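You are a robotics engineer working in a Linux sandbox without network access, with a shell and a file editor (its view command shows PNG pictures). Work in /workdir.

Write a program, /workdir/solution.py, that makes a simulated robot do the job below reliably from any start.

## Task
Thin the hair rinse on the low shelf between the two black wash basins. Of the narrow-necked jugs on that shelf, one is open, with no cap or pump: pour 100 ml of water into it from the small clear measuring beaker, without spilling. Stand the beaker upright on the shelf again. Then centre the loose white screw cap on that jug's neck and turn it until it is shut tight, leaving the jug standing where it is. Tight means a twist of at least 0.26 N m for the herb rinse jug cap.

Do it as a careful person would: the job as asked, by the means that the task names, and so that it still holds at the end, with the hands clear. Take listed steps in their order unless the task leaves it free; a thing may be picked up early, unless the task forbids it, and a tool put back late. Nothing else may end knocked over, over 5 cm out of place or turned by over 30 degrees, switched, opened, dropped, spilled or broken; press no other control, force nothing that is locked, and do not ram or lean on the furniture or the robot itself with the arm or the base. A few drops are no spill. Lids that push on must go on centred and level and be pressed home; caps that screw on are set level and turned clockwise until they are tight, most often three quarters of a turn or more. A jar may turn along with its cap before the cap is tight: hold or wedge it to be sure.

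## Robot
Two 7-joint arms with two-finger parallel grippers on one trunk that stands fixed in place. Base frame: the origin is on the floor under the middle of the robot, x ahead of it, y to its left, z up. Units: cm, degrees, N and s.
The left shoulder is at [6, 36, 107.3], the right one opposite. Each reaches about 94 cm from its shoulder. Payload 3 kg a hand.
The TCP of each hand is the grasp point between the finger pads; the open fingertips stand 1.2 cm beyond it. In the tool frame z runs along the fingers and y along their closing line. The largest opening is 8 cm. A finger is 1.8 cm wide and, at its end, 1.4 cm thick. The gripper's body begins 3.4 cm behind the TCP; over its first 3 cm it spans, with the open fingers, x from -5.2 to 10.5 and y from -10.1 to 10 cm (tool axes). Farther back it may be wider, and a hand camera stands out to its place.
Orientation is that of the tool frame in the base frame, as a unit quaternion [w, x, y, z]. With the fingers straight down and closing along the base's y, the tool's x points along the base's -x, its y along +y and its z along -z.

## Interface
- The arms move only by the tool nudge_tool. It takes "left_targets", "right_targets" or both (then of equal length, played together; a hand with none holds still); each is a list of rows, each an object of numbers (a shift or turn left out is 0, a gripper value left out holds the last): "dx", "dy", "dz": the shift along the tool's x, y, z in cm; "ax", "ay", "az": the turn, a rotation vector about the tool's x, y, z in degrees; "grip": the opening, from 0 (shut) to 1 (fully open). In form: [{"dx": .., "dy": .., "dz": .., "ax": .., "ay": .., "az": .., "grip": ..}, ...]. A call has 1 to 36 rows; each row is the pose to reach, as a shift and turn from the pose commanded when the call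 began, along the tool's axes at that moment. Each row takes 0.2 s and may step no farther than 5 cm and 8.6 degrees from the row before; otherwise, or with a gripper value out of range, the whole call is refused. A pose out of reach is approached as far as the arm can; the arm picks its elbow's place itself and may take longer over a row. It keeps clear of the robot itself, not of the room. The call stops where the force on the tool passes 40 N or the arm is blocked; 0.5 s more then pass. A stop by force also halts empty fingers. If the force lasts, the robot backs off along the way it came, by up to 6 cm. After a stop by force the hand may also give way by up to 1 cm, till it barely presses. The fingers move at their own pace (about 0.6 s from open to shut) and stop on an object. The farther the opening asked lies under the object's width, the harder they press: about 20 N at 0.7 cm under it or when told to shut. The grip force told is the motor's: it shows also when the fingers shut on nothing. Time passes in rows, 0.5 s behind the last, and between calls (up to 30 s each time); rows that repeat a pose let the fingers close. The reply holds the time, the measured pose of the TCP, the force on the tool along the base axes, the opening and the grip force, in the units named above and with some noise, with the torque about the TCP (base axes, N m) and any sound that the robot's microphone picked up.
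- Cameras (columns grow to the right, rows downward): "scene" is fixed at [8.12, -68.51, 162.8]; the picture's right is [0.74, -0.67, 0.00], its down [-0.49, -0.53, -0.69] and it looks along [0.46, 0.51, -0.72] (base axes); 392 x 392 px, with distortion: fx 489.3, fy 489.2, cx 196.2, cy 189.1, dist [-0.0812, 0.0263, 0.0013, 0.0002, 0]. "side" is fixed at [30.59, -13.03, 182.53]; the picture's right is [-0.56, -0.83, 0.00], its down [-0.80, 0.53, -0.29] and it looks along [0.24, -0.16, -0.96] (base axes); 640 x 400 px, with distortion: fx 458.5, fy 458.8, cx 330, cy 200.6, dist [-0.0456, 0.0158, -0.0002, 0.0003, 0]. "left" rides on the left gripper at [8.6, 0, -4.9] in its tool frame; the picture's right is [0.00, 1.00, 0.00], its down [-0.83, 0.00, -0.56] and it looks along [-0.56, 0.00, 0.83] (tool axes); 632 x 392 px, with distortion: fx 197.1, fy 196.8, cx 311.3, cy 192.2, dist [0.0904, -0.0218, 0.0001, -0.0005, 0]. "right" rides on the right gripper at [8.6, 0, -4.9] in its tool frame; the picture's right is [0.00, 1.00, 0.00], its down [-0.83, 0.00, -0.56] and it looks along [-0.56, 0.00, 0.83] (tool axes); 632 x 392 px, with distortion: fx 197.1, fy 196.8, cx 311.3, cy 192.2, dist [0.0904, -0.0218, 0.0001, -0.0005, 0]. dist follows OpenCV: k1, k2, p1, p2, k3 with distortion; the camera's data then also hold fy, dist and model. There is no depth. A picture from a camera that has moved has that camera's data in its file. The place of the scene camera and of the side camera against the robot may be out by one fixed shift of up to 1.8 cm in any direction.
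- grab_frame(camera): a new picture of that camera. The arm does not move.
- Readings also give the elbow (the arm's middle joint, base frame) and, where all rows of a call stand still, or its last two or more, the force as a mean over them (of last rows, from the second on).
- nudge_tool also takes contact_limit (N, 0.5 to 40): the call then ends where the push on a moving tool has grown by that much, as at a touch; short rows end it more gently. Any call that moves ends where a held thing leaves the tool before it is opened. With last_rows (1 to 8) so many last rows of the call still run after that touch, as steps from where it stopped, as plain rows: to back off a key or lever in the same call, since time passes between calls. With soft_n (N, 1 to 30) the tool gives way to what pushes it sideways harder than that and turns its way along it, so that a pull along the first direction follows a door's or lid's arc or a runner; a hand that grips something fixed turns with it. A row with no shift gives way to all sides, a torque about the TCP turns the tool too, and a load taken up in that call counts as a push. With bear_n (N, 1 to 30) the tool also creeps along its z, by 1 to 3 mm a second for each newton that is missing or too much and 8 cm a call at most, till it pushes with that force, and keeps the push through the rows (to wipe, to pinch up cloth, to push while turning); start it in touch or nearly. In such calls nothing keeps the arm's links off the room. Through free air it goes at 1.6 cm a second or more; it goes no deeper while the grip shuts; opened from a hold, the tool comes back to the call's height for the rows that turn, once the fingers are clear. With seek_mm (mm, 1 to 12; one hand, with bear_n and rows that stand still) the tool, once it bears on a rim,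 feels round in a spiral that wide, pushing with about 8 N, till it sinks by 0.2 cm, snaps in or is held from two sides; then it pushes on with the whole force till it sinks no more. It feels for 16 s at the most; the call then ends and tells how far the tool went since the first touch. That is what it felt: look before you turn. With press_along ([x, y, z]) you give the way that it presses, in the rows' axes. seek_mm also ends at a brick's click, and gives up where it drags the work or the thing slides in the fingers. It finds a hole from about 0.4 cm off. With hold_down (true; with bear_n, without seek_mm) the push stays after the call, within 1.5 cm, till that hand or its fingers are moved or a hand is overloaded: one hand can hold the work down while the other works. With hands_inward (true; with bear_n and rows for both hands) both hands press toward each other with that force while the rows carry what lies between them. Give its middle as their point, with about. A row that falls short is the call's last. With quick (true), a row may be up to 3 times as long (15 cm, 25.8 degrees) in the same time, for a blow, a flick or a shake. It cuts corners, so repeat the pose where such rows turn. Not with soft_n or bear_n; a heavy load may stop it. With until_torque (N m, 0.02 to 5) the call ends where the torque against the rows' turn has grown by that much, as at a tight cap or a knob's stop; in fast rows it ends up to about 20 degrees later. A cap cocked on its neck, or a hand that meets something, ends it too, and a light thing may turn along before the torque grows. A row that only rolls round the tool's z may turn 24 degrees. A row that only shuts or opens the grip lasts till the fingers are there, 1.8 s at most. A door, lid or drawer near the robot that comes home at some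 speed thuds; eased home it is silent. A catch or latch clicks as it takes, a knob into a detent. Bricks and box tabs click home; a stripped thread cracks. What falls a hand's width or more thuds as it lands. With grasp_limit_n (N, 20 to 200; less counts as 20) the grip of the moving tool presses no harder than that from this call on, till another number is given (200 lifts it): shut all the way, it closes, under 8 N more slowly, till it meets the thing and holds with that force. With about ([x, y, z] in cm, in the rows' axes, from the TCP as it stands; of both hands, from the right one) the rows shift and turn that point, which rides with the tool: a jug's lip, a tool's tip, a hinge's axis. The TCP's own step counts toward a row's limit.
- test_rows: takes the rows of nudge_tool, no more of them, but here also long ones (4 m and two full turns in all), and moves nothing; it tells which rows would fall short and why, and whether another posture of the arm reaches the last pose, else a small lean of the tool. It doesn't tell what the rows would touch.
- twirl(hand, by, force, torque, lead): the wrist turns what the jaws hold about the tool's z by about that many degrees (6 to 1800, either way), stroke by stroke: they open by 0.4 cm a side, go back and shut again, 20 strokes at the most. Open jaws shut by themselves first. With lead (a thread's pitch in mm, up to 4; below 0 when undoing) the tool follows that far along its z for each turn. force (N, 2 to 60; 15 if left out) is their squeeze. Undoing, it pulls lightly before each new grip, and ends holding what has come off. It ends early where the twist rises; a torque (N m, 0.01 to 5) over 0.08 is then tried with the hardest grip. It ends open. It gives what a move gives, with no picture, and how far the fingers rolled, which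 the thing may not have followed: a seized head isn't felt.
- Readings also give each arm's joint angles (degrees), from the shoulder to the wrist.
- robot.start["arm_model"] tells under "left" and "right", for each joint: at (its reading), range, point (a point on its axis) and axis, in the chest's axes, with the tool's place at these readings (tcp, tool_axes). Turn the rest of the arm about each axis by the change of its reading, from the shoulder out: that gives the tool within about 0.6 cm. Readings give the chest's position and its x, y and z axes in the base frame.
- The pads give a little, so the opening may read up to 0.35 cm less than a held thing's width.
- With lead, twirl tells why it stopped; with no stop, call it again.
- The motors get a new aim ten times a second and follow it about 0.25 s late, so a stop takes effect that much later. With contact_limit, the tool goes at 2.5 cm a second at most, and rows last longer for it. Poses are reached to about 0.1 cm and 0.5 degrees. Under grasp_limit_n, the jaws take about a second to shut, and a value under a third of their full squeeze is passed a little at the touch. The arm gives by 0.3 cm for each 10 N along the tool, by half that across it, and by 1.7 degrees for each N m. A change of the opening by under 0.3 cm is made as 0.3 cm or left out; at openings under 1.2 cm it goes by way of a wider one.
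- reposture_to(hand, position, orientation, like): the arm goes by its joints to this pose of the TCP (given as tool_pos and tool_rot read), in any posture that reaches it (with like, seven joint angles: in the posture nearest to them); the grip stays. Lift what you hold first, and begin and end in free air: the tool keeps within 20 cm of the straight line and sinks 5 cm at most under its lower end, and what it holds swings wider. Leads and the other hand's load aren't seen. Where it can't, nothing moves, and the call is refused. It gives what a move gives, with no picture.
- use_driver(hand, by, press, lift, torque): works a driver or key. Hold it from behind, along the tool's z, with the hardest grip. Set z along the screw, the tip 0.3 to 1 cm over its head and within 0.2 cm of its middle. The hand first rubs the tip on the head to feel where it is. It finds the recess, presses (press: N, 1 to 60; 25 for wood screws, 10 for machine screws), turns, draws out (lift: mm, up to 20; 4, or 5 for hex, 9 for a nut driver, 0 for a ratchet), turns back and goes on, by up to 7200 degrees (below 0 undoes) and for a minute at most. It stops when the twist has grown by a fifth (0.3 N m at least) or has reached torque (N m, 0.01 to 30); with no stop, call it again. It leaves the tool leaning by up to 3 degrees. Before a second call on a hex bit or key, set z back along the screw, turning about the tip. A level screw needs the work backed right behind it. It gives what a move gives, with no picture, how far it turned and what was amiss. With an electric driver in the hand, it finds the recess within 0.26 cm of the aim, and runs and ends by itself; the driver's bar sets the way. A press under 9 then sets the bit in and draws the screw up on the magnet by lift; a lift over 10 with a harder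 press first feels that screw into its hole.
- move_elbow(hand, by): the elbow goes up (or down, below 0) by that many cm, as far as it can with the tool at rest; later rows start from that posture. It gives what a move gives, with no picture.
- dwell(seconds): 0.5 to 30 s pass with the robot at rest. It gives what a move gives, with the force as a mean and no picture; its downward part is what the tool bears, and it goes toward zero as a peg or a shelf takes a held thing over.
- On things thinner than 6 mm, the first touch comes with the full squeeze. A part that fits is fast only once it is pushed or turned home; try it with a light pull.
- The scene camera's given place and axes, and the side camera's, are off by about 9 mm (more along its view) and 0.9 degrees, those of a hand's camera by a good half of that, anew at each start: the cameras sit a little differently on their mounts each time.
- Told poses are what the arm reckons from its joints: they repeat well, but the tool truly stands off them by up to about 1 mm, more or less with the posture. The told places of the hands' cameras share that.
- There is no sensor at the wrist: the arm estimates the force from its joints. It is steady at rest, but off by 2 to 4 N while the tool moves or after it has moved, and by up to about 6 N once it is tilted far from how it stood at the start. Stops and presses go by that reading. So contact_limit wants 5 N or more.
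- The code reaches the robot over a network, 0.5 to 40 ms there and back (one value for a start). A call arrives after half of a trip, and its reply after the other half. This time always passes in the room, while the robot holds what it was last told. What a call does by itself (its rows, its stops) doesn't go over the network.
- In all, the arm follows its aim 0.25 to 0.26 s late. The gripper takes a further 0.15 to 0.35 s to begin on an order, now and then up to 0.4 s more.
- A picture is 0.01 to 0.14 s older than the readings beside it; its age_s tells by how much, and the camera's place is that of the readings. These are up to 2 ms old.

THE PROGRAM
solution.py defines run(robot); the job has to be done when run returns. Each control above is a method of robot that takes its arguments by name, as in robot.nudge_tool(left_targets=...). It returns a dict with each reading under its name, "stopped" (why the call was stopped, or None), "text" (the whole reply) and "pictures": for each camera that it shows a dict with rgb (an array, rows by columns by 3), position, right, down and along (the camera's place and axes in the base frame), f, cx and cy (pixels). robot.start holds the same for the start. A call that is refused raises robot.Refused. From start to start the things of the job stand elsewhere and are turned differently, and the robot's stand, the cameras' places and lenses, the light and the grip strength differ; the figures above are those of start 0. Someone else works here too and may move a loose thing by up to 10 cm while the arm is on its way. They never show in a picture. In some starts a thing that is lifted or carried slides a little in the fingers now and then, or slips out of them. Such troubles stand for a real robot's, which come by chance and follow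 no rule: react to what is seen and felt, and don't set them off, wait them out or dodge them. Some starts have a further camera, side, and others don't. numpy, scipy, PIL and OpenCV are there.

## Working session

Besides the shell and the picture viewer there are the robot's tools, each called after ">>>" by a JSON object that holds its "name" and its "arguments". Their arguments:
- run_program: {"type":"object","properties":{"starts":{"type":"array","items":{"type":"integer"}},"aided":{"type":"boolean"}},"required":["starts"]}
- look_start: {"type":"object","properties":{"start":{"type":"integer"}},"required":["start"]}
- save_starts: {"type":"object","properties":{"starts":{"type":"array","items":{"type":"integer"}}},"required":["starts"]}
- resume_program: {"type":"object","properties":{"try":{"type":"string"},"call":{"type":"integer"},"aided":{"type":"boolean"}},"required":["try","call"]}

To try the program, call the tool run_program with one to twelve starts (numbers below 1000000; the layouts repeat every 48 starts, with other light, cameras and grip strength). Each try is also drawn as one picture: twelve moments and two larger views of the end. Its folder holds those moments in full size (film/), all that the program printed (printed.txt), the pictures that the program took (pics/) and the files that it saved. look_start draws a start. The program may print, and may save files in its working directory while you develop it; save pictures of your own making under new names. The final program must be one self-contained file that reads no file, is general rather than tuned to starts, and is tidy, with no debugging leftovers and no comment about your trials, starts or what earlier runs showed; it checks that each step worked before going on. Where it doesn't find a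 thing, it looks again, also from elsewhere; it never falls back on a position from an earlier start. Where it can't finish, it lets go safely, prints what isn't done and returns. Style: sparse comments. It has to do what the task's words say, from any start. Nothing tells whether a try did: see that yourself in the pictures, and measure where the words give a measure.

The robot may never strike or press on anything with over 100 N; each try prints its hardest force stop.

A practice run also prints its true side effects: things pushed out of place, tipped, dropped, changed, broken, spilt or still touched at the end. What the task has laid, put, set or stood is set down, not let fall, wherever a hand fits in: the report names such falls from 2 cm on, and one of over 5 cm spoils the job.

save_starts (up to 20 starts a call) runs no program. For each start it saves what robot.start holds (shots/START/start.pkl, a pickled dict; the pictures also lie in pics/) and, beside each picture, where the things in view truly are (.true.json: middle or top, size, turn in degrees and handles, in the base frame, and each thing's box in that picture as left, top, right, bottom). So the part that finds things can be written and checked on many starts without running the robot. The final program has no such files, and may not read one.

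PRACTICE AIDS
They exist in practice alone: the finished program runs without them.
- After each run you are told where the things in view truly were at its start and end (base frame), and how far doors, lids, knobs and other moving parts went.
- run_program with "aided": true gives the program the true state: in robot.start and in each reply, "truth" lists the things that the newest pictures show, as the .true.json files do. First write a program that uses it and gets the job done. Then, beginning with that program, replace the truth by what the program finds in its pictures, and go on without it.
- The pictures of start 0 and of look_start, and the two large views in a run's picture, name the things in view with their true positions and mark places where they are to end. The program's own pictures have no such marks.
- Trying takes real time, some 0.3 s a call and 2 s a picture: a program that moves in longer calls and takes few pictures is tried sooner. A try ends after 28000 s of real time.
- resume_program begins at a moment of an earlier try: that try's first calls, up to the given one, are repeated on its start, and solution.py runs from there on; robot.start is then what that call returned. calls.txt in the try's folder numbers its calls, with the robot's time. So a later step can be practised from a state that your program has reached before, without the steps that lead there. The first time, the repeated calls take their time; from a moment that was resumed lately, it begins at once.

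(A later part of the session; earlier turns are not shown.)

>>> {"name": "run_program", "arguments": {"starts": [114,96,90,126,23,133,95,78,13,122,115,130], "aided": true}}

```text
start 114: the program ran to its end; ended at 210 s after 146 calls; force stops 0; side effects: none; picture: runs/064_start114/film.png
truly, at the start (base frame, cm): measuring beaker middle [59.5, -20.2, 70.5], turned -126.0 degrees; herb rinse jug middle [72.4, -30.8, 78.9], turned -94.0 degrees; shampoo shelf top [68.0, -27.0, 65.5], turned -90.0 degrees; shampoo pump middle [75.2, -6.2, 100.0], slid to -0.0 (shut 0.0, open 1.8); yellow scrub sponge middle [80.5, -27.8, 124.8]; left bowl tap knob middle [72.5, 12.2, 93.0], turned to 0.0 degrees (shut 0.0, open 90.0); detangler jug cap middle [72.5, -18.8, 91.7], turned -98.0 degrees
truly, at the end (base frame, cm): measuring beaker middle [58.0, -12.7, 70.5], turned -111.0 degrees; herb rinse jug middle [72.5, -30.7, 78.9], turned -98.0 degrees; shampoo shelf top [68.0, -27.0, 65.5], turned -90.0 degrees; herb rinse jug cap middle [72.6, -30.7, 91.7], turned 65.0 degrees; blue shampoo jug cap middle [72.5, -42.4, 91.7], turned -94.0 degrees; detangler jug cap middle [72.5, -18.8, 91.7], turned -98.0 degrees; shampoo pump middle [75.2, -6.2, 100.0], slid to -0.0 (shut 0.0, open 1.8); detangler jug middle [72.4, -18.9, 78.9], turned -98.0 degrees; blue shampoo jug middle [72.4, -42.5, 78.9], turned -94.0 degrees; frosted mixing jar middle [58.8, -46.5, 76.5], turned -90.0 degrees; yellow scrub sponge middle [80.5, -27.8, 124.8]; shampoo pump jug middle [76.8, -5.0, 81.1], turned -52.0 degrees; drain hair strainer middle [57.3, -3.7, 67.2], turned -90.0 degrees
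truly, parts that move: shampoo pump slides from 0 (shut) to 18 (open) mm: -0 at the start, -0 to -0 on the way, -0 at the end; left bowl tap knob turns from 0 (shut) to 90 (open) degrees: 0 at the start, 0 to 0 on the way, 0 at the end
Poured 98 ml.
The cap is tight.

start 96: the program ran to its end; ended at 215 s after 146 calls; force stops 0; side effects: none; picture: runs/064_start96/film.png
truly, at the start (base frame, cm): measuring beaker middle [51.5, -20.0, 70.5], turned -178.0 degrees; herb rinse jug middle [66.6, -30.8, 78.9], turned -94.0 degrees; shampoo shelf top [63.0, -27.0, 65.5], turned -90.0 degrees; shampoo pump middle [69.4, -6.2, 100.0], slid to -0.0 (shut 0.0, open 1.8); left bowl tap knob middle [67.5, 12.2, 93.0], turned to 0.0 degrees (shut 0.0, open 90.0); detangler jug cap middle [66.7, -18.8, 91.7], turned -98.0 degrees; yellow scrub sponge middle [75.5, -27.8, 124.8]; blue shampoo jug cap middle [66.7, -42.4, 91.7], turned -94.0 degrees
truly, at the end (base frame, cm): measuring beaker middle [52.8, -13.4, 70.5], turned -168.0 degrees; herb rinse jug middle [67.0, -30.8, 78.9], turned -104.0 degrees; shampoo shelf top [63.0, -27.0, 65.5], turned -90.0 degrees; herb rinse jug cap middle [67.1, -30.7, 91.7], turned 15.0 degrees; blue shampoo jug cap middle [66.7, -42.4, 91.7], turned -94.0 degrees; detangler jug cap middle [66.7, -18.8, 91.7], turned -98.0 degrees; shampoo pump middle [69.4, -6.2, 100.0], slid to -0.0 (shut 0.0, open 1.8); detangler jug middle [66.6, -18.9, 78.9], turned -98.0 degrees; blue shampoo jug middle [66.6, -42.5, 78.9], turned -94.0 degrees; frosted mixing jar middle [53.0, -46.5, 76.5], turned -90.0 degrees; yellow scrub sponge middle [75.5, -27.8, 124.8]; shampoo pump jug middle [71.0, -5.0, 81.1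], turned -52.0 degrees; drain hair strainer middle [51.5, -3.7, 67.2], turned -90.0 degrees; left bowl tap knob middle [67.5, 12.2, 93.0], turned to 0.0 degrees (shut 0.0, open 90.0)
truly, parts that move: shampoo pump slides from 0 (shut) to 18 (open) mm: -0 at the start, -0 to -0 on the way, -0 at the end; left bowl tap knob turns from 0 (shut) to 90 (open) degrees: 0 at the start, 0 to 0 on the way, 0 at the end
Poured 101 ml.
The cap is tight.

start 90: the program ran to its end; ended at 214 s after 146 calls; force stops 0; side effects: none; picture: runs/064_start90/film.png
truly, at the start (base frame, cm): measuring beaker middle [58.6, -21.0, 70.5], turned 67.0 degrees; herb rinse jug middle [72.4, -30.8, 78.9], turned -94.0 degrees; shampoo shelf top [68.0, -27.0, 65.5], turned -90.0 degrees; shampoo pump middle [75.2, -6.2, 100.0], slid to -0.0 (shut 0.0, open 1.8); yellow scrub sponge middle [80.5, -27.8, 124.8]; left bowl tap knob middle [72.5, 12.2, 93.0], turned to 0.0 degrees (shut 0.0, open 90.0); blue shampoo jug cap middle [72.5, -42.4, 91.7], turned -94.0 degrees; detangler jug cap middle [72.5, -18.8, 91.7], turned -98.0 degrees
truly, at the end (base frame, cm): measuring beaker middle [57.9, -12.7, 70.5], turned 96.0 degrees; herb rinse jug middle [72.8, -30.6, 78.9], turned -103.0 degrees; shampoo shelf top [68.0, -27.0, 65.5], turned -90.0 degrees; herb rinse jug cap middle [72.9, -30.5, 91.7], turned 60.0 degrees; detangler jug cap middle [72.5, -18.8, 91.7], turned -98.0 degrees; blue shampoo jug cap middle [72.5, -42.4, 91.7], turned -94.0 degrees; shampoo pump middle [75.2, -6.2, 100.0], slid to -0.0 (shut 0.0, open 1.8); detangler jug middle [72.4, -18.9, 78.9], turned -98.0 degrees; blue shampoo jug middle [72.4, -42.5, 78.9], turned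 -94.0 degrees; frosted mixing jar middle [58.8, -46.5, 76.5], turned -90.0 degrees; yellow scrub sponge middle [80.5, -27.8, 124.8]; shampoo pump jug middle [76.8, -4.9, 81.1], turned -52.0 degrees; drain hair strainer middle [57.3, -3.7, 67.2], turned -90.0 degrees
truly, parts that move: shampoo pump slides from 0 (shut) to 18 (open) mm: -0 at the start, -0 to -0 on the way, -0 at the end; left bowl tap knob turns from 0 (shut) to 90 (open) degrees: 0 at the start, 0 to 0 on the way, 0 at the end
Poured 101 ml.
The cap is tight.

start 126: the program ran to its end; ended at 214 s after 146 calls; force stops 0; side effects: none; picture: runs/064_start126/film.png
truly, at the start (base frame, cm): measuring beaker middle [56.8, -14.1, 70.5], turned 12.0 degrees; herb rinse jug middle [72.4, -30.8, 78.9], turned -94.0 degrees; shampoo shelf top [68.0, -27.0, 65.5], turned -90.0 degrees; shampoo pump middle [75.2, -6.2, 100.0], slid to -0.0 (shut 0.0, open 1.8); left bowl tap knob middle [72.5, 12.2, 93.0], turned to 0.0 degrees (shut 0.0, open 90.0); detangler jug cap middle [72.5, -18.8, 91.7], turned -98.0 degrees; yellow scrub sponge middle [80.5, -27.8, 124.8]; blue shampoo jug cap middle [72.5, -42.4, 91.7], turned -94.0 degrees
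truly, at the end (base frame, cm): measuring beaker middle [57.3, -12.0, 70.5], turned 25.0 degrees; herb rinse jug middle [72.8, -30.7, 78.9], turned -104.0 degrees; shampoo shelf top [68.0, -27.0, 65.5], turned -90.0 degrees; herb rinse jug cap middle [72.9, -30.7, 91.7], turned 57.0 degrees; blue shampoo jug cap middle [72.5, -42.4, 91.7], turned -94.0 degrees; detangler jug cap middle [72.5, -18.8, 91.7], turned -98.0 degrees; shampoo pump middle [75.2, -6.2, 100.0], slid to -0.0 (shut 0.0, open 1.8); detangler jug middle [72.4, -18.9, 78.9], turned -98.0 degrees; blue shampoo jug middle [72.4, -42.5, 78.9], turned -94.0 degrees; frosted mixing jar middle [58.8, -46.5, 76.5], turned -90.0 degrees; yellow scrub sponge middle [80.5, -27.8, 124.8]; shampoo pump jug middle [76.8, -5.0, 81.1], turned -52.0 degrees; drain hair strainer middle [57.3, -3.7, 67.2], turned -90.0 degrees
truly, parts that move: shampoo pump slides from 0 (shut) to 18 (open) mm: -0 at the start, -0 to -0 on the way, -0 at the end; left bowl tap knob turns from 0 (shut) to 90 (open) degrees: 0 at the start, 0 to 0 on the way, 0 at the end
Poured 103 ml.
The cap is tight.

start 23: the program ran to its end; ended at 217 s after 148 calls; force stops 0; side effects: none; picture: runs/064_start23/film.png
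truly, at the start (base frame, cm): measuring beaker middle [62.1, -21.3, 70.5], turned 112.0 degrees; herb rinse jug middle [76.0, -30.8, 78.9], turned -94.0 degrees; shampoo shelf top [73.0, -27.0, 65.5], turned -90.0 degrees; blue shampoo jug cap middle [76.1, -42.4, 91.7], turned -94.0 degrees; shampoo pump middle [78.8, -6.2, 100.0], slid to -0.0 (shut 0.0, open 1.8); left bowl tap knob middle [77.5, 12.2, 93.0], turned to 0.0 degrees (shut 0.0, open 90.0); frosted mixing jar middle [62.4, -46.5, 76.5], turned -90.0 degrees
truly, at the end (base frame, cm): measuring beaker middle [61.5, -12.6, 70.5], turned 132.0 degrees; herb rinse jug middle [76.3, -30.9, 78.9], turned -107.0 degrees; shampoo shelf top [73.0, -27.0, 65.5], turned -90.0 degrees; herb rinse jug cap middle [76.4, -30.8, 91.7], turned 42.0 degrees; blue shampoo jug cap middle [76.1, -42.4, 91.7], turned -94.0 degrees; detangler jug cap middle [76.1, -18.8, 91.7], turned -98.0 degrees; shampoo pump middle [78.8, -6.2, 100.0], slid to -0.0 (shut 0.0, open 1.8); detangler jug middle [76.0, -18.9, 78.9], turned -98.0 degrees; blue shampoo jug middle [76.0, -42.5, 78.9], turned -94.0 degrees; frosted mixing jar middle [62.4, -46.5, 76.5], turned -90.0 degrees; shampoo pump jug middle [80.4, -4.9, 81.1], turned -52.0 degrees; drain hair strainer middle [60.9, -3.7, 67.2], turned -90.0 degrees
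truly, parts that move: shampoo pump slides from 0 (shut) to 18 (open) mm: -0 at the start, -0 to -0 on the way, -0 at the end; left bowl tap knob turns from 0 (shut) to 90 (open) degrees: 0 at the start, 0 to 0 on the way, 0 at the end
Poured 102 ml.
The cap is tight.

start 133: the program ran to its end; ended at 216 s after 149 calls; force stops 1, the hardest at 40 N; side effects: none; picture: runs/064_start133/film.png
truly, at the start (base frame, cm): measuring beaker middle [52.7, -12.7, 70.5], turned 156.0 degrees; herb rinse jug middle [67.4, -29.7, 78.9], turned -94.0 degrees; shampoo shelf top [63.0, -27.0, 65.5], turned -90.0 degrees; shampoo pump middle [70.2, -5.1, 100.0], slid to -0.0 (shut 0.0, open 1.8); left bowl tap knob middle [67.5, 12.2, 93.0], turned to 0.0 degrees (shut 0.0, open 90.0); yellow scrub sponge middle [75.5, -27.8, 124.8]; detangler jug cap middle [67.5, -17.7, 91.7], turned -98.0 degrees; blue shampoo jug cap middle [67.5, -41.3, 91.7], turned -94.0 degrees
truly, at the end (base frame, cm): measuring beaker middle [53.0, -15.4, 70.5], turned 157.0 degrees; herb rinse jug middle [67.6, -29.4, 78.9], turned -102.0 degrees; shampoo shelf top [63.0, -27.0, 65.5], turned -90.0 degrees; herb rinse jug cap middle [67.7, -29.4, 91.7], turned 87.0 degrees; detangler jug cap middle [67.5, -17.7, 91.7], turned -98.0 degrees; blue shampoo jug cap middle [67.5, -41.3, 91.7], turned -94.0 degrees; shampoo pump middle [70.2, -5.1, 100.0], slid to -0.0 (shut 0.0, open 1.8); detangler jug middle [67.4, -17.8, 78.9], turned -98.0 degrees; blue shampoo jug middle [67.4, -41.4, 78.9], turned -94.0 degrees; yellow scrub sponge middle [75.5, -27.8, 124.8]; frosted mixing jar middle [53.8, -45.4, 76.5], turned -90.0 degrees; shampoo pump jug middle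 [71.8, -3.8, 81.1], turned -52.0 degrees; left bowl tap knob middle [67.5, 12.2, 93.0], turned to 0.0 degrees (shut 0.0, open 90.0); drain hair strainer middle [52.3, -2.6, 67.2], turned -90.0 degrees
truly, parts that move: shampoo pump slides from 0 (shut) to 18 (open) mm: -0 at the start, -0 to -0 on the way, -0 at the end; left bowl tap knob turns from 0 (shut) to 90 (open) degrees: 0 at the start, 0 to 0 on the way, 0 at the end
Poured 101 ml.
The cap is tight.

start 95: the program ran to its end; ended at 216 s after 147 calls; force stops 0; side effects: none; picture: runs/064_start95/film.png
truly, at the start (base frame, cm): measuring beaker middle [58.1, -18.7, 70.5], turned -162.0 degrees; herb rinse jug middle [71.0, -30.8, 78.9], turned -94.0 degrees; shampoo shelf top [68.0, -27.0, 65.5], turned -90.0 degrees; shampoo pump middle [73.8, -6.2, 100.0], slid to -0.0 (shut 0.0, open 1.8); yellow scrub sponge middle [80.5, -27.8, 124.8]; left bowl tap knob middle [72.5, 12.2, 93.0], turned to 0.0 degrees (shut 0.0, open 90.0); detangler jug cap middle [71.1, -18.8, 91.7], turned -98.0 degrees
truly, at the end (base frame, cm): measuring beaker middle [56.6, -12.6, 70.5], turned -147.0 degrees; herb rinse jug middle [71.1, -30.8, 78.9], turned -114.0 degrees; shampoo shelf top [68.0, -27.0, 65.5], turned -90.0 degrees; herb rinse jug cap middle [71.2, -30.8, 91.7], turned 47.0 degrees; blue shampoo jug cap middle [71.1, -42.4, 91.7], turned -94.0 degrees; detangler jug cap middle [71.1, -18.8, 91.7], turned -98.0 degrees; shampoo pump middle [73.8, -6.2, 100.0], slid to -0.0 (shut 0.0, open 1.8); detangler jug middle [71.0, -18.9, 78.9], turned -98.0 degrees; blue shampoo jug middle [71.0, -42.5, 78.9], turned -94.0 degrees; frosted mixing jar middle [57.4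, -46.5, 76.5], turned -90.0 degrees; yellow scrub sponge middle [80.5, -27.8, 124.8]; shampoo pump jug middle [75.4, -4.9, 81.1], turned -52.0 degrees; drain hair strainer middle [55.9, -3.7, 67.2], turned -90.0 degrees
truly, parts that move: shampoo pump slides from 0 (shut) to 18 (open) mm: -0 at the start, -0 to -0 on the way, -0 at the end; left bowl tap knob turns from 0 (shut) to 90 (open) degrees: 0 at the start, 0 to 0 on the way, 0 at the end
Poured 104 ml.
The cap is tight.

start 78: the program ran to its end; ended at 216 s after 148 calls; force stops 0; side effects: none; picture: runs/064_start78/film.png
truly, at the start (base frame, cm): measuring beaker middle [56.8, -14.1, 70.5], turned 12.0 degrees; herb rinse jug middle [72.4, -30.8, 78.9], turned -94.0 degrees; shampoo shelf top [68.0, -27.0, 65.5], turned -90.0 degrees; shampoo pump middle [75.2, -6.2, 100.0], slid to -0.0 (shut 0.0, open 1.8); yellow scrub sponge middle [80.5, -27.8, 124.8]; left bowl tap knob middle [72.5, 12.2, 93.0], turned to 0.0 degrees (shut 0.0, open 90.0); detangler jug cap middle [72.5, -18.8, 91.7], turned -98.0 degrees; blue shampoo jug cap middle [72.5, -42.4, 91.7], turned -94.0 degrees
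truly, at the end (base frame, cm): measuring beaker middle [58.0, -12.7, 70.5], turned 22.0 degrees; herb rinse jug middle [72.7, -30.7, 78.9], turned -100.0 degrees; shampoo shelf top [68.0, -27.0, 65.5], turned -90.0 degrees; herb rinse jug cap middle [72.8, -30.6, 91.7], turned 34.0 degrees; blue shampoo jug cap middle [72.5, -42.4, 91.7], turned -94.0 degrees; detangler jug cap middle [72.5, -18.8, 91.7], turned -98.0 degrees; shampoo pump middle [75.2, -6.2, 100.0], slid to -0.0 (shut 0.0, open 1.8); detangler jug middle [72.4, -18.9, 78.9], turned -98.0 degrees; blue shampoo jug middle [72.4, -42.5, 78.9], turned -94.0 degrees; frosted mixing jar middle [58.8, -46.5, 76.5], turned -90.0 degrees; yellow scrub sponge middle [80.5, -27.8, 124.8]; shampoo pump jug middle [76.8, -5.0, 81.1], turned -52.0 degrees; drain hair strainer middle [57.3, -3.7, 67.2], turned -90.0 degrees
truly, parts that move: shampoo pump slides from 0 (shut) to 18 (open) mm: -0 at the start, -0 to -0 on the way, -0 at the end; left bowl tap knob turns from 0 (shut) to 90 (open) degrees: 0 at the start, 0 to 0 on the way, 0 at the end
Poured 104 ml.
The cap is tight.

start 13: the program ran to its end; ended at 218 s after 151 calls; force stops 0; side effects: none; picture: runs/064_start13/film.png
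truly, at the start (base frame, cm): measuring beaker middle [57.3, -12.4, 70.5], turned 92.0 degrees; herb rinse jug middle [72.4, -30.8, 78.9], turned -94.0 degrees; shampoo shelf top [68.0, -27.0, 65.5], turned -90.0 degrees; shampoo pump middle [75.2, -6.2, 100.0], slid to -0.0 (shut 0.0, open 1.8); left bowl tap knob middle [72.5, 12.2, 93.0], turned to 0.0 degrees (shut 0.0, open 90.0); detangler jug cap middle [72.5, -18.8, 91.7], turned -98.0 degrees; yellow scrub sponge middle [80.5, -27.8, 124.8]; shampoo pump jug middle [76.8, -4.9, 81.1], turned -52.0 degrees; blue shampoo jug cap middle [72.5, -42.4, 91.7], turned -94.0 degrees
truly, at the end (base frame, cm): measuring beaker middle [57.8, -13.2, 70.5], turned 92.0 degrees; herb rinse jug middle [72.7, -30.6, 78.9], turned -100.0 degrees; shampoo shelf top [68.0, -27.0, 65.5], turned -90.0 degrees; herb rinse jug cap middle [72.8, -30.5, 91.7], turned 81.0 degrees; detangler jug cap middle [72.5, -18.8, 91.7], turned -98.0 degrees; blue shampoo jug cap middle [72.5, -42.4, 91.7], turned -94.0 degrees; shampoo pump middle [75.2, -6.2, 100.0], slid to -0.0 (shut 0.0, open 1.8); detangler jug middle [72.4, -18.9, 78.9], turned -98.0 degrees; blue shampoo jug middle [72.4, -42.5, 78.9], turned -94.0 degrees; frosted mixing jar middle [58.8, -46.5, 76.5], turned -90.0 degrees; yellow scrub sponge middle [80.5, -27.8, 124.8]; shampoo pump jug middle [76.8, -4.9, 81.1], turned -52.0 degrees; drain hair strainer middle [57.3, -3.7, 67.2], turned -90.0 degrees
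truly, parts that move: shampoo pump slides from 0 (shut) to 18 (open) mm: -0 at the start, -0 to -0 on the way, -0 at the end; left bowl tap knob turns from 0 (shut) to 90 (open) degrees: 0 at the start, 0 to 0 on the way, 0 at the end
Poured 104 ml.
The cap is tight.

start 122: the program ran to its end; ended at 214 s after 147 calls; force stops 0; side effects: none; picture: runs/064_start122/film.png
truly, at the start (base frame, cm): measuring beaker middle [63.2, -14.9, 70.5], turned 116.0 degrees; herb rinse jug middle [77.4, -30.8, 78.9], turned -94.0 degrees; shampoo shelf top [73.0, -27.0, 65.5], turned -90.0 degrees; shampoo pump middle [80.2, -6.2, 100.0], slid to -0.0 (shut 0.0, open 1.8); blue shampoo jug cap middle [77.5, -42.4, 91.7], turned -94.0 degrees; yellow scrub sponge middle [85.5, -27.8, 124.8]; left bowl tap knob middle [77.5, 12.2, 93.0], turned to 0.0 degrees (shut 0.0, open 90.0); detangler jug cap middle [77.5, -18.8, 91.7], turned -98.0 degrees
truly, at the end (base frame, cm): measuring beaker middle [63.5, -12.8, 70.5], turned 118.0 degrees; herb rinse jug middle [77.7, -30.5, 78.9], turned -109.0 degrees; shampoo shelf top [73.0, -27.0, 65.5], turned -90.0 degrees; herb rinse jug cap middle [77.8, -30.4, 91.7], turned 51.0 degrees; detangler jug cap middle [77.5, -18.8, 91.7], turned -98.0 degrees; blue shampoo jug cap middle [77.5, -42.4, 91.7], turned -94.0 degrees; shampoo pump middle [80.2, -6.2, 100.0], slid to -0.0 (shut 0.0, open 1.8); detangler jug middle [77.4, -18.9, 78.9], turned -98.0 degrees; blue shampoo jug middle [77.4, -42.5, 78.9], turned -94.0 degrees; yellow scrub sponge middle [85.5, -27.8, 124.8]; frosted mixing jar middle [63.8, -46.5, 76.5], turned -90.0 degrees; shampoo pump jug middle [81.8, -4.9, 81.1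], turned -52.0 degrees; drain hair strainer middle [62.3, -3.7, 67.2], turned -90.0 degrees
truly, parts that move: shampoo pump slides from 0 (shut) to 18 (open) mm: -0 at the start, -0 to -0 on the way, -0 at the end; left bowl tap knob turns from 0 (shut) to 90 (open) degrees: 0 at the start, 0 to 0 on the way, 0 at the end
Poured 101 ml.
The cap is tight.

start 115: the program ran to its end; ended at 292 s after 208 calls; force stops 0; side effects: none; picture: runs/064_start115/film.png
truly, at the start (base frame, cm): measuring beaker middle [60.3, -16.7, 70.5], turned -34.0 degrees; herb rinse jug middle [72.4, -30.8, 78.9], turned -94.0 degrees; shampoo shelf top [68.0, -27.0, 65.5], turned -90.0 degrees; shampoo pump middle [75.2, -6.2, 100.0], slid to -0.0 (shut 0.0, open 1.8); yellow scrub sponge middle [80.5, -27.8, 124.8]; blue shampoo jug cap middle [72.5, -42.4, 91.7], turned -94.0 degrees; left bowl tap knob middle [72.5, 12.2, 93.0], turned to 0.0 degrees (shut 0.0, open 90.0); detangler jug cap middle [72.5, -18.8, 91.7], turned -98.0 degrees; frosted mixing jar middle [58.8, -46.5, 76.5], turned -90.0 degrees
truly, at the end (base frame, cm): measuring beaker middle [58.0, -12.2, 70.5], turned -36.0 degrees; herb rinse jug middle [73.0, -30.7, 78.9], turned -108.0 degrees; shampoo shelf top [68.0, -27.0, 65.5], turned -90.0 degrees; herb rinse jug cap middle [73.1, -30.7, 91.7], turned 53.0 degrees; detangler jug cap middle [72.5, -18.8, 91.7], turned -98.0 degrees; blue shampoo jug cap middle [72.5, -42.4, 91.7], turned -94.0 degrees; shampoo pump middle [75.2, -6.2, 100.0], slid to -0.0 (shut 0.0, open 1.8); detangler jug middle [72.4, -18.9, 78.9], turned -98.0 degrees; blue shampoo jug middle [72.4, -42.5, 78.9], turned -94.0 degrees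; frosted mixing jar middle [58.8, -46.5, 76.5], turned -90.0 degrees; yellow scrub sponge middle [80.5, -27.8, 124.8]; shampoo pump jug middle [76.8, -4.9, 81.1], turned -52.0 degrees; drain hair strainer middle [57.3, -3.7, 67.2], turned -90.0 degrees
truly, parts that move: shampoo pump slides from 0 (shut) to 18 (open) mm: -0 at the start, -0 to -0 on the way, -0 at the end; left bowl tap knob turns from 0 (shut) to 90 (open) degrees: 0 at the start, 0 to 0 on the way, 0 at the end
Poured 101 ml.
The cap is tight.

start 130: the program ran to its end; ended at 241 s after 168 calls; force stops 0; side effects: none; picture: runs/064_start130/film.png
truly, at the start (base frame, cm): measuring beaker middle [57.9, -19.6, 70.5], turned -115.0 degrees; herb rinse jug middle [72.4, -30.8, 78.9], turned -94.0 degrees; shampoo shelf top [68.0, -27.0, 65.5], turned -90.0 degrees; shampoo pump middle [75.2, -6.2, 100.0], slid to -0.0 (shut 0.0, open 1.8)
truly, at the end (base frame, cm): measuring beaker middle [58.0, -12.7, 70.5], turned -105.0 degrees; herb rinse jug middle [73.0, -30.7, 78.9], turned -106.0 degrees; shampoo shelf top [68.0, -27.0, 65.5], turned -90.0 degrees; herb rinse jug cap middle [73.1, -30.6, 91.7], turned 43.0 degrees; detangler jug cap middle [72.5, -18.8, 91.7], turned -98.0 degrees; blue shampoo jug cap middle [72.5, -42.4, 91.7], turned -94.0 degrees; shampoo pump middle [75.2, -6.2, 100.0], slid to -0.0 (shut 0.0, open 1.8); detangler jug middle [72.4, -18.9, 78.9], turned -98.0 degrees; blue shampoo jug middle [72.4, -42.5, 78.9], turned -94.0 degrees; yellow scrub sponge middle [80.5, -27.8, 124.8]; frosted mixing jar middle [58.8, -46.5, 76.5], turned -90.0 degrees; shampoo pump jug middle [76.8, -5.0, 81.1], turned -52.0 degrees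; drain hair strainer middle [57.3, -3.7, 67.2], turned -90.0 degrees
truly, parts that move: shampoo pump slides from 0 (shut) to 18 (open) mm: -0 at the start, -0 to -0 on the way, -0 at the end; left bowl tap knob turns from 0 (shut) to 90 (open) degrees: 0 at the start, 0 to 0 on the way, 0 at the end
Starting again: what was held slipped out of the fingers.
Poured 104 ml.
The cap is tight.
```

```bash
cd /workdir; grep -n "passed its limit" runs/064_start133/nudges.txt | cut -c1-600; ls runs/064_start133; wc -l src/*.py
```

```text
36:131.0 follow<_dev_follow n=24 grip=None p=[52.69, -29.57, 66.74] w=7.99 g=0.1 F=[-0.4, -1.3, 0.6] M=[0.0, -0.23, -0.13] ['stops so far: 1, the hardest at 40 N', 'stopped in row 20 (right hand): the force on the tool passed its limit at 40 N (the readings are from after the stop); the commanded pose is now the measured one']
calls.txt
film
film.png
log.txt
nudges.txt
pics
printed.txt
solution.py
v00_survey.pkl
v01_survey.pkl
v02_survey.pkl
v03_survey.pkl
v04_survey.pkl
v05_survey.pkl
v06_survey.pkl
v07_survey.pkl
v08_survey.pkl
v09_take_beaker.pkl
v10_take_beaker.pkl
v11_take_beaker.pkl
v12_take_beaker.pkl
v13_add_water.pkl
v14_pour.pkl
v15_pour.pkl
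v16_pour.pkl
v17_pour.pkl
v18_stand_beaker.pkl
v19_stand_beaker.pkl
v20_free_beaker.pkl
v21_stand_beaker.pkl
v22_stand_beaker.pkl
v23_take_cap.pkl
v24_take_cap.pkl
v25_take_cap.pkl
v26_seat_cap.pkl
v27_seat_cap.pkl
v28_seat_cap.pkl
v29_turn_cap.pkl
v30_turn_cap.pkl
v31_tighten.pkl
v32_turn_cap.pkl
v33_tighten.pkl
v34_tighten.pkl
v35_withdraw.pkl
   89 src/a_base.py
  278 src/b_vision.py
  123 src/c_arm.py
  518 src/d_job.py
   42 src/z_dev.py
 1050 total
```

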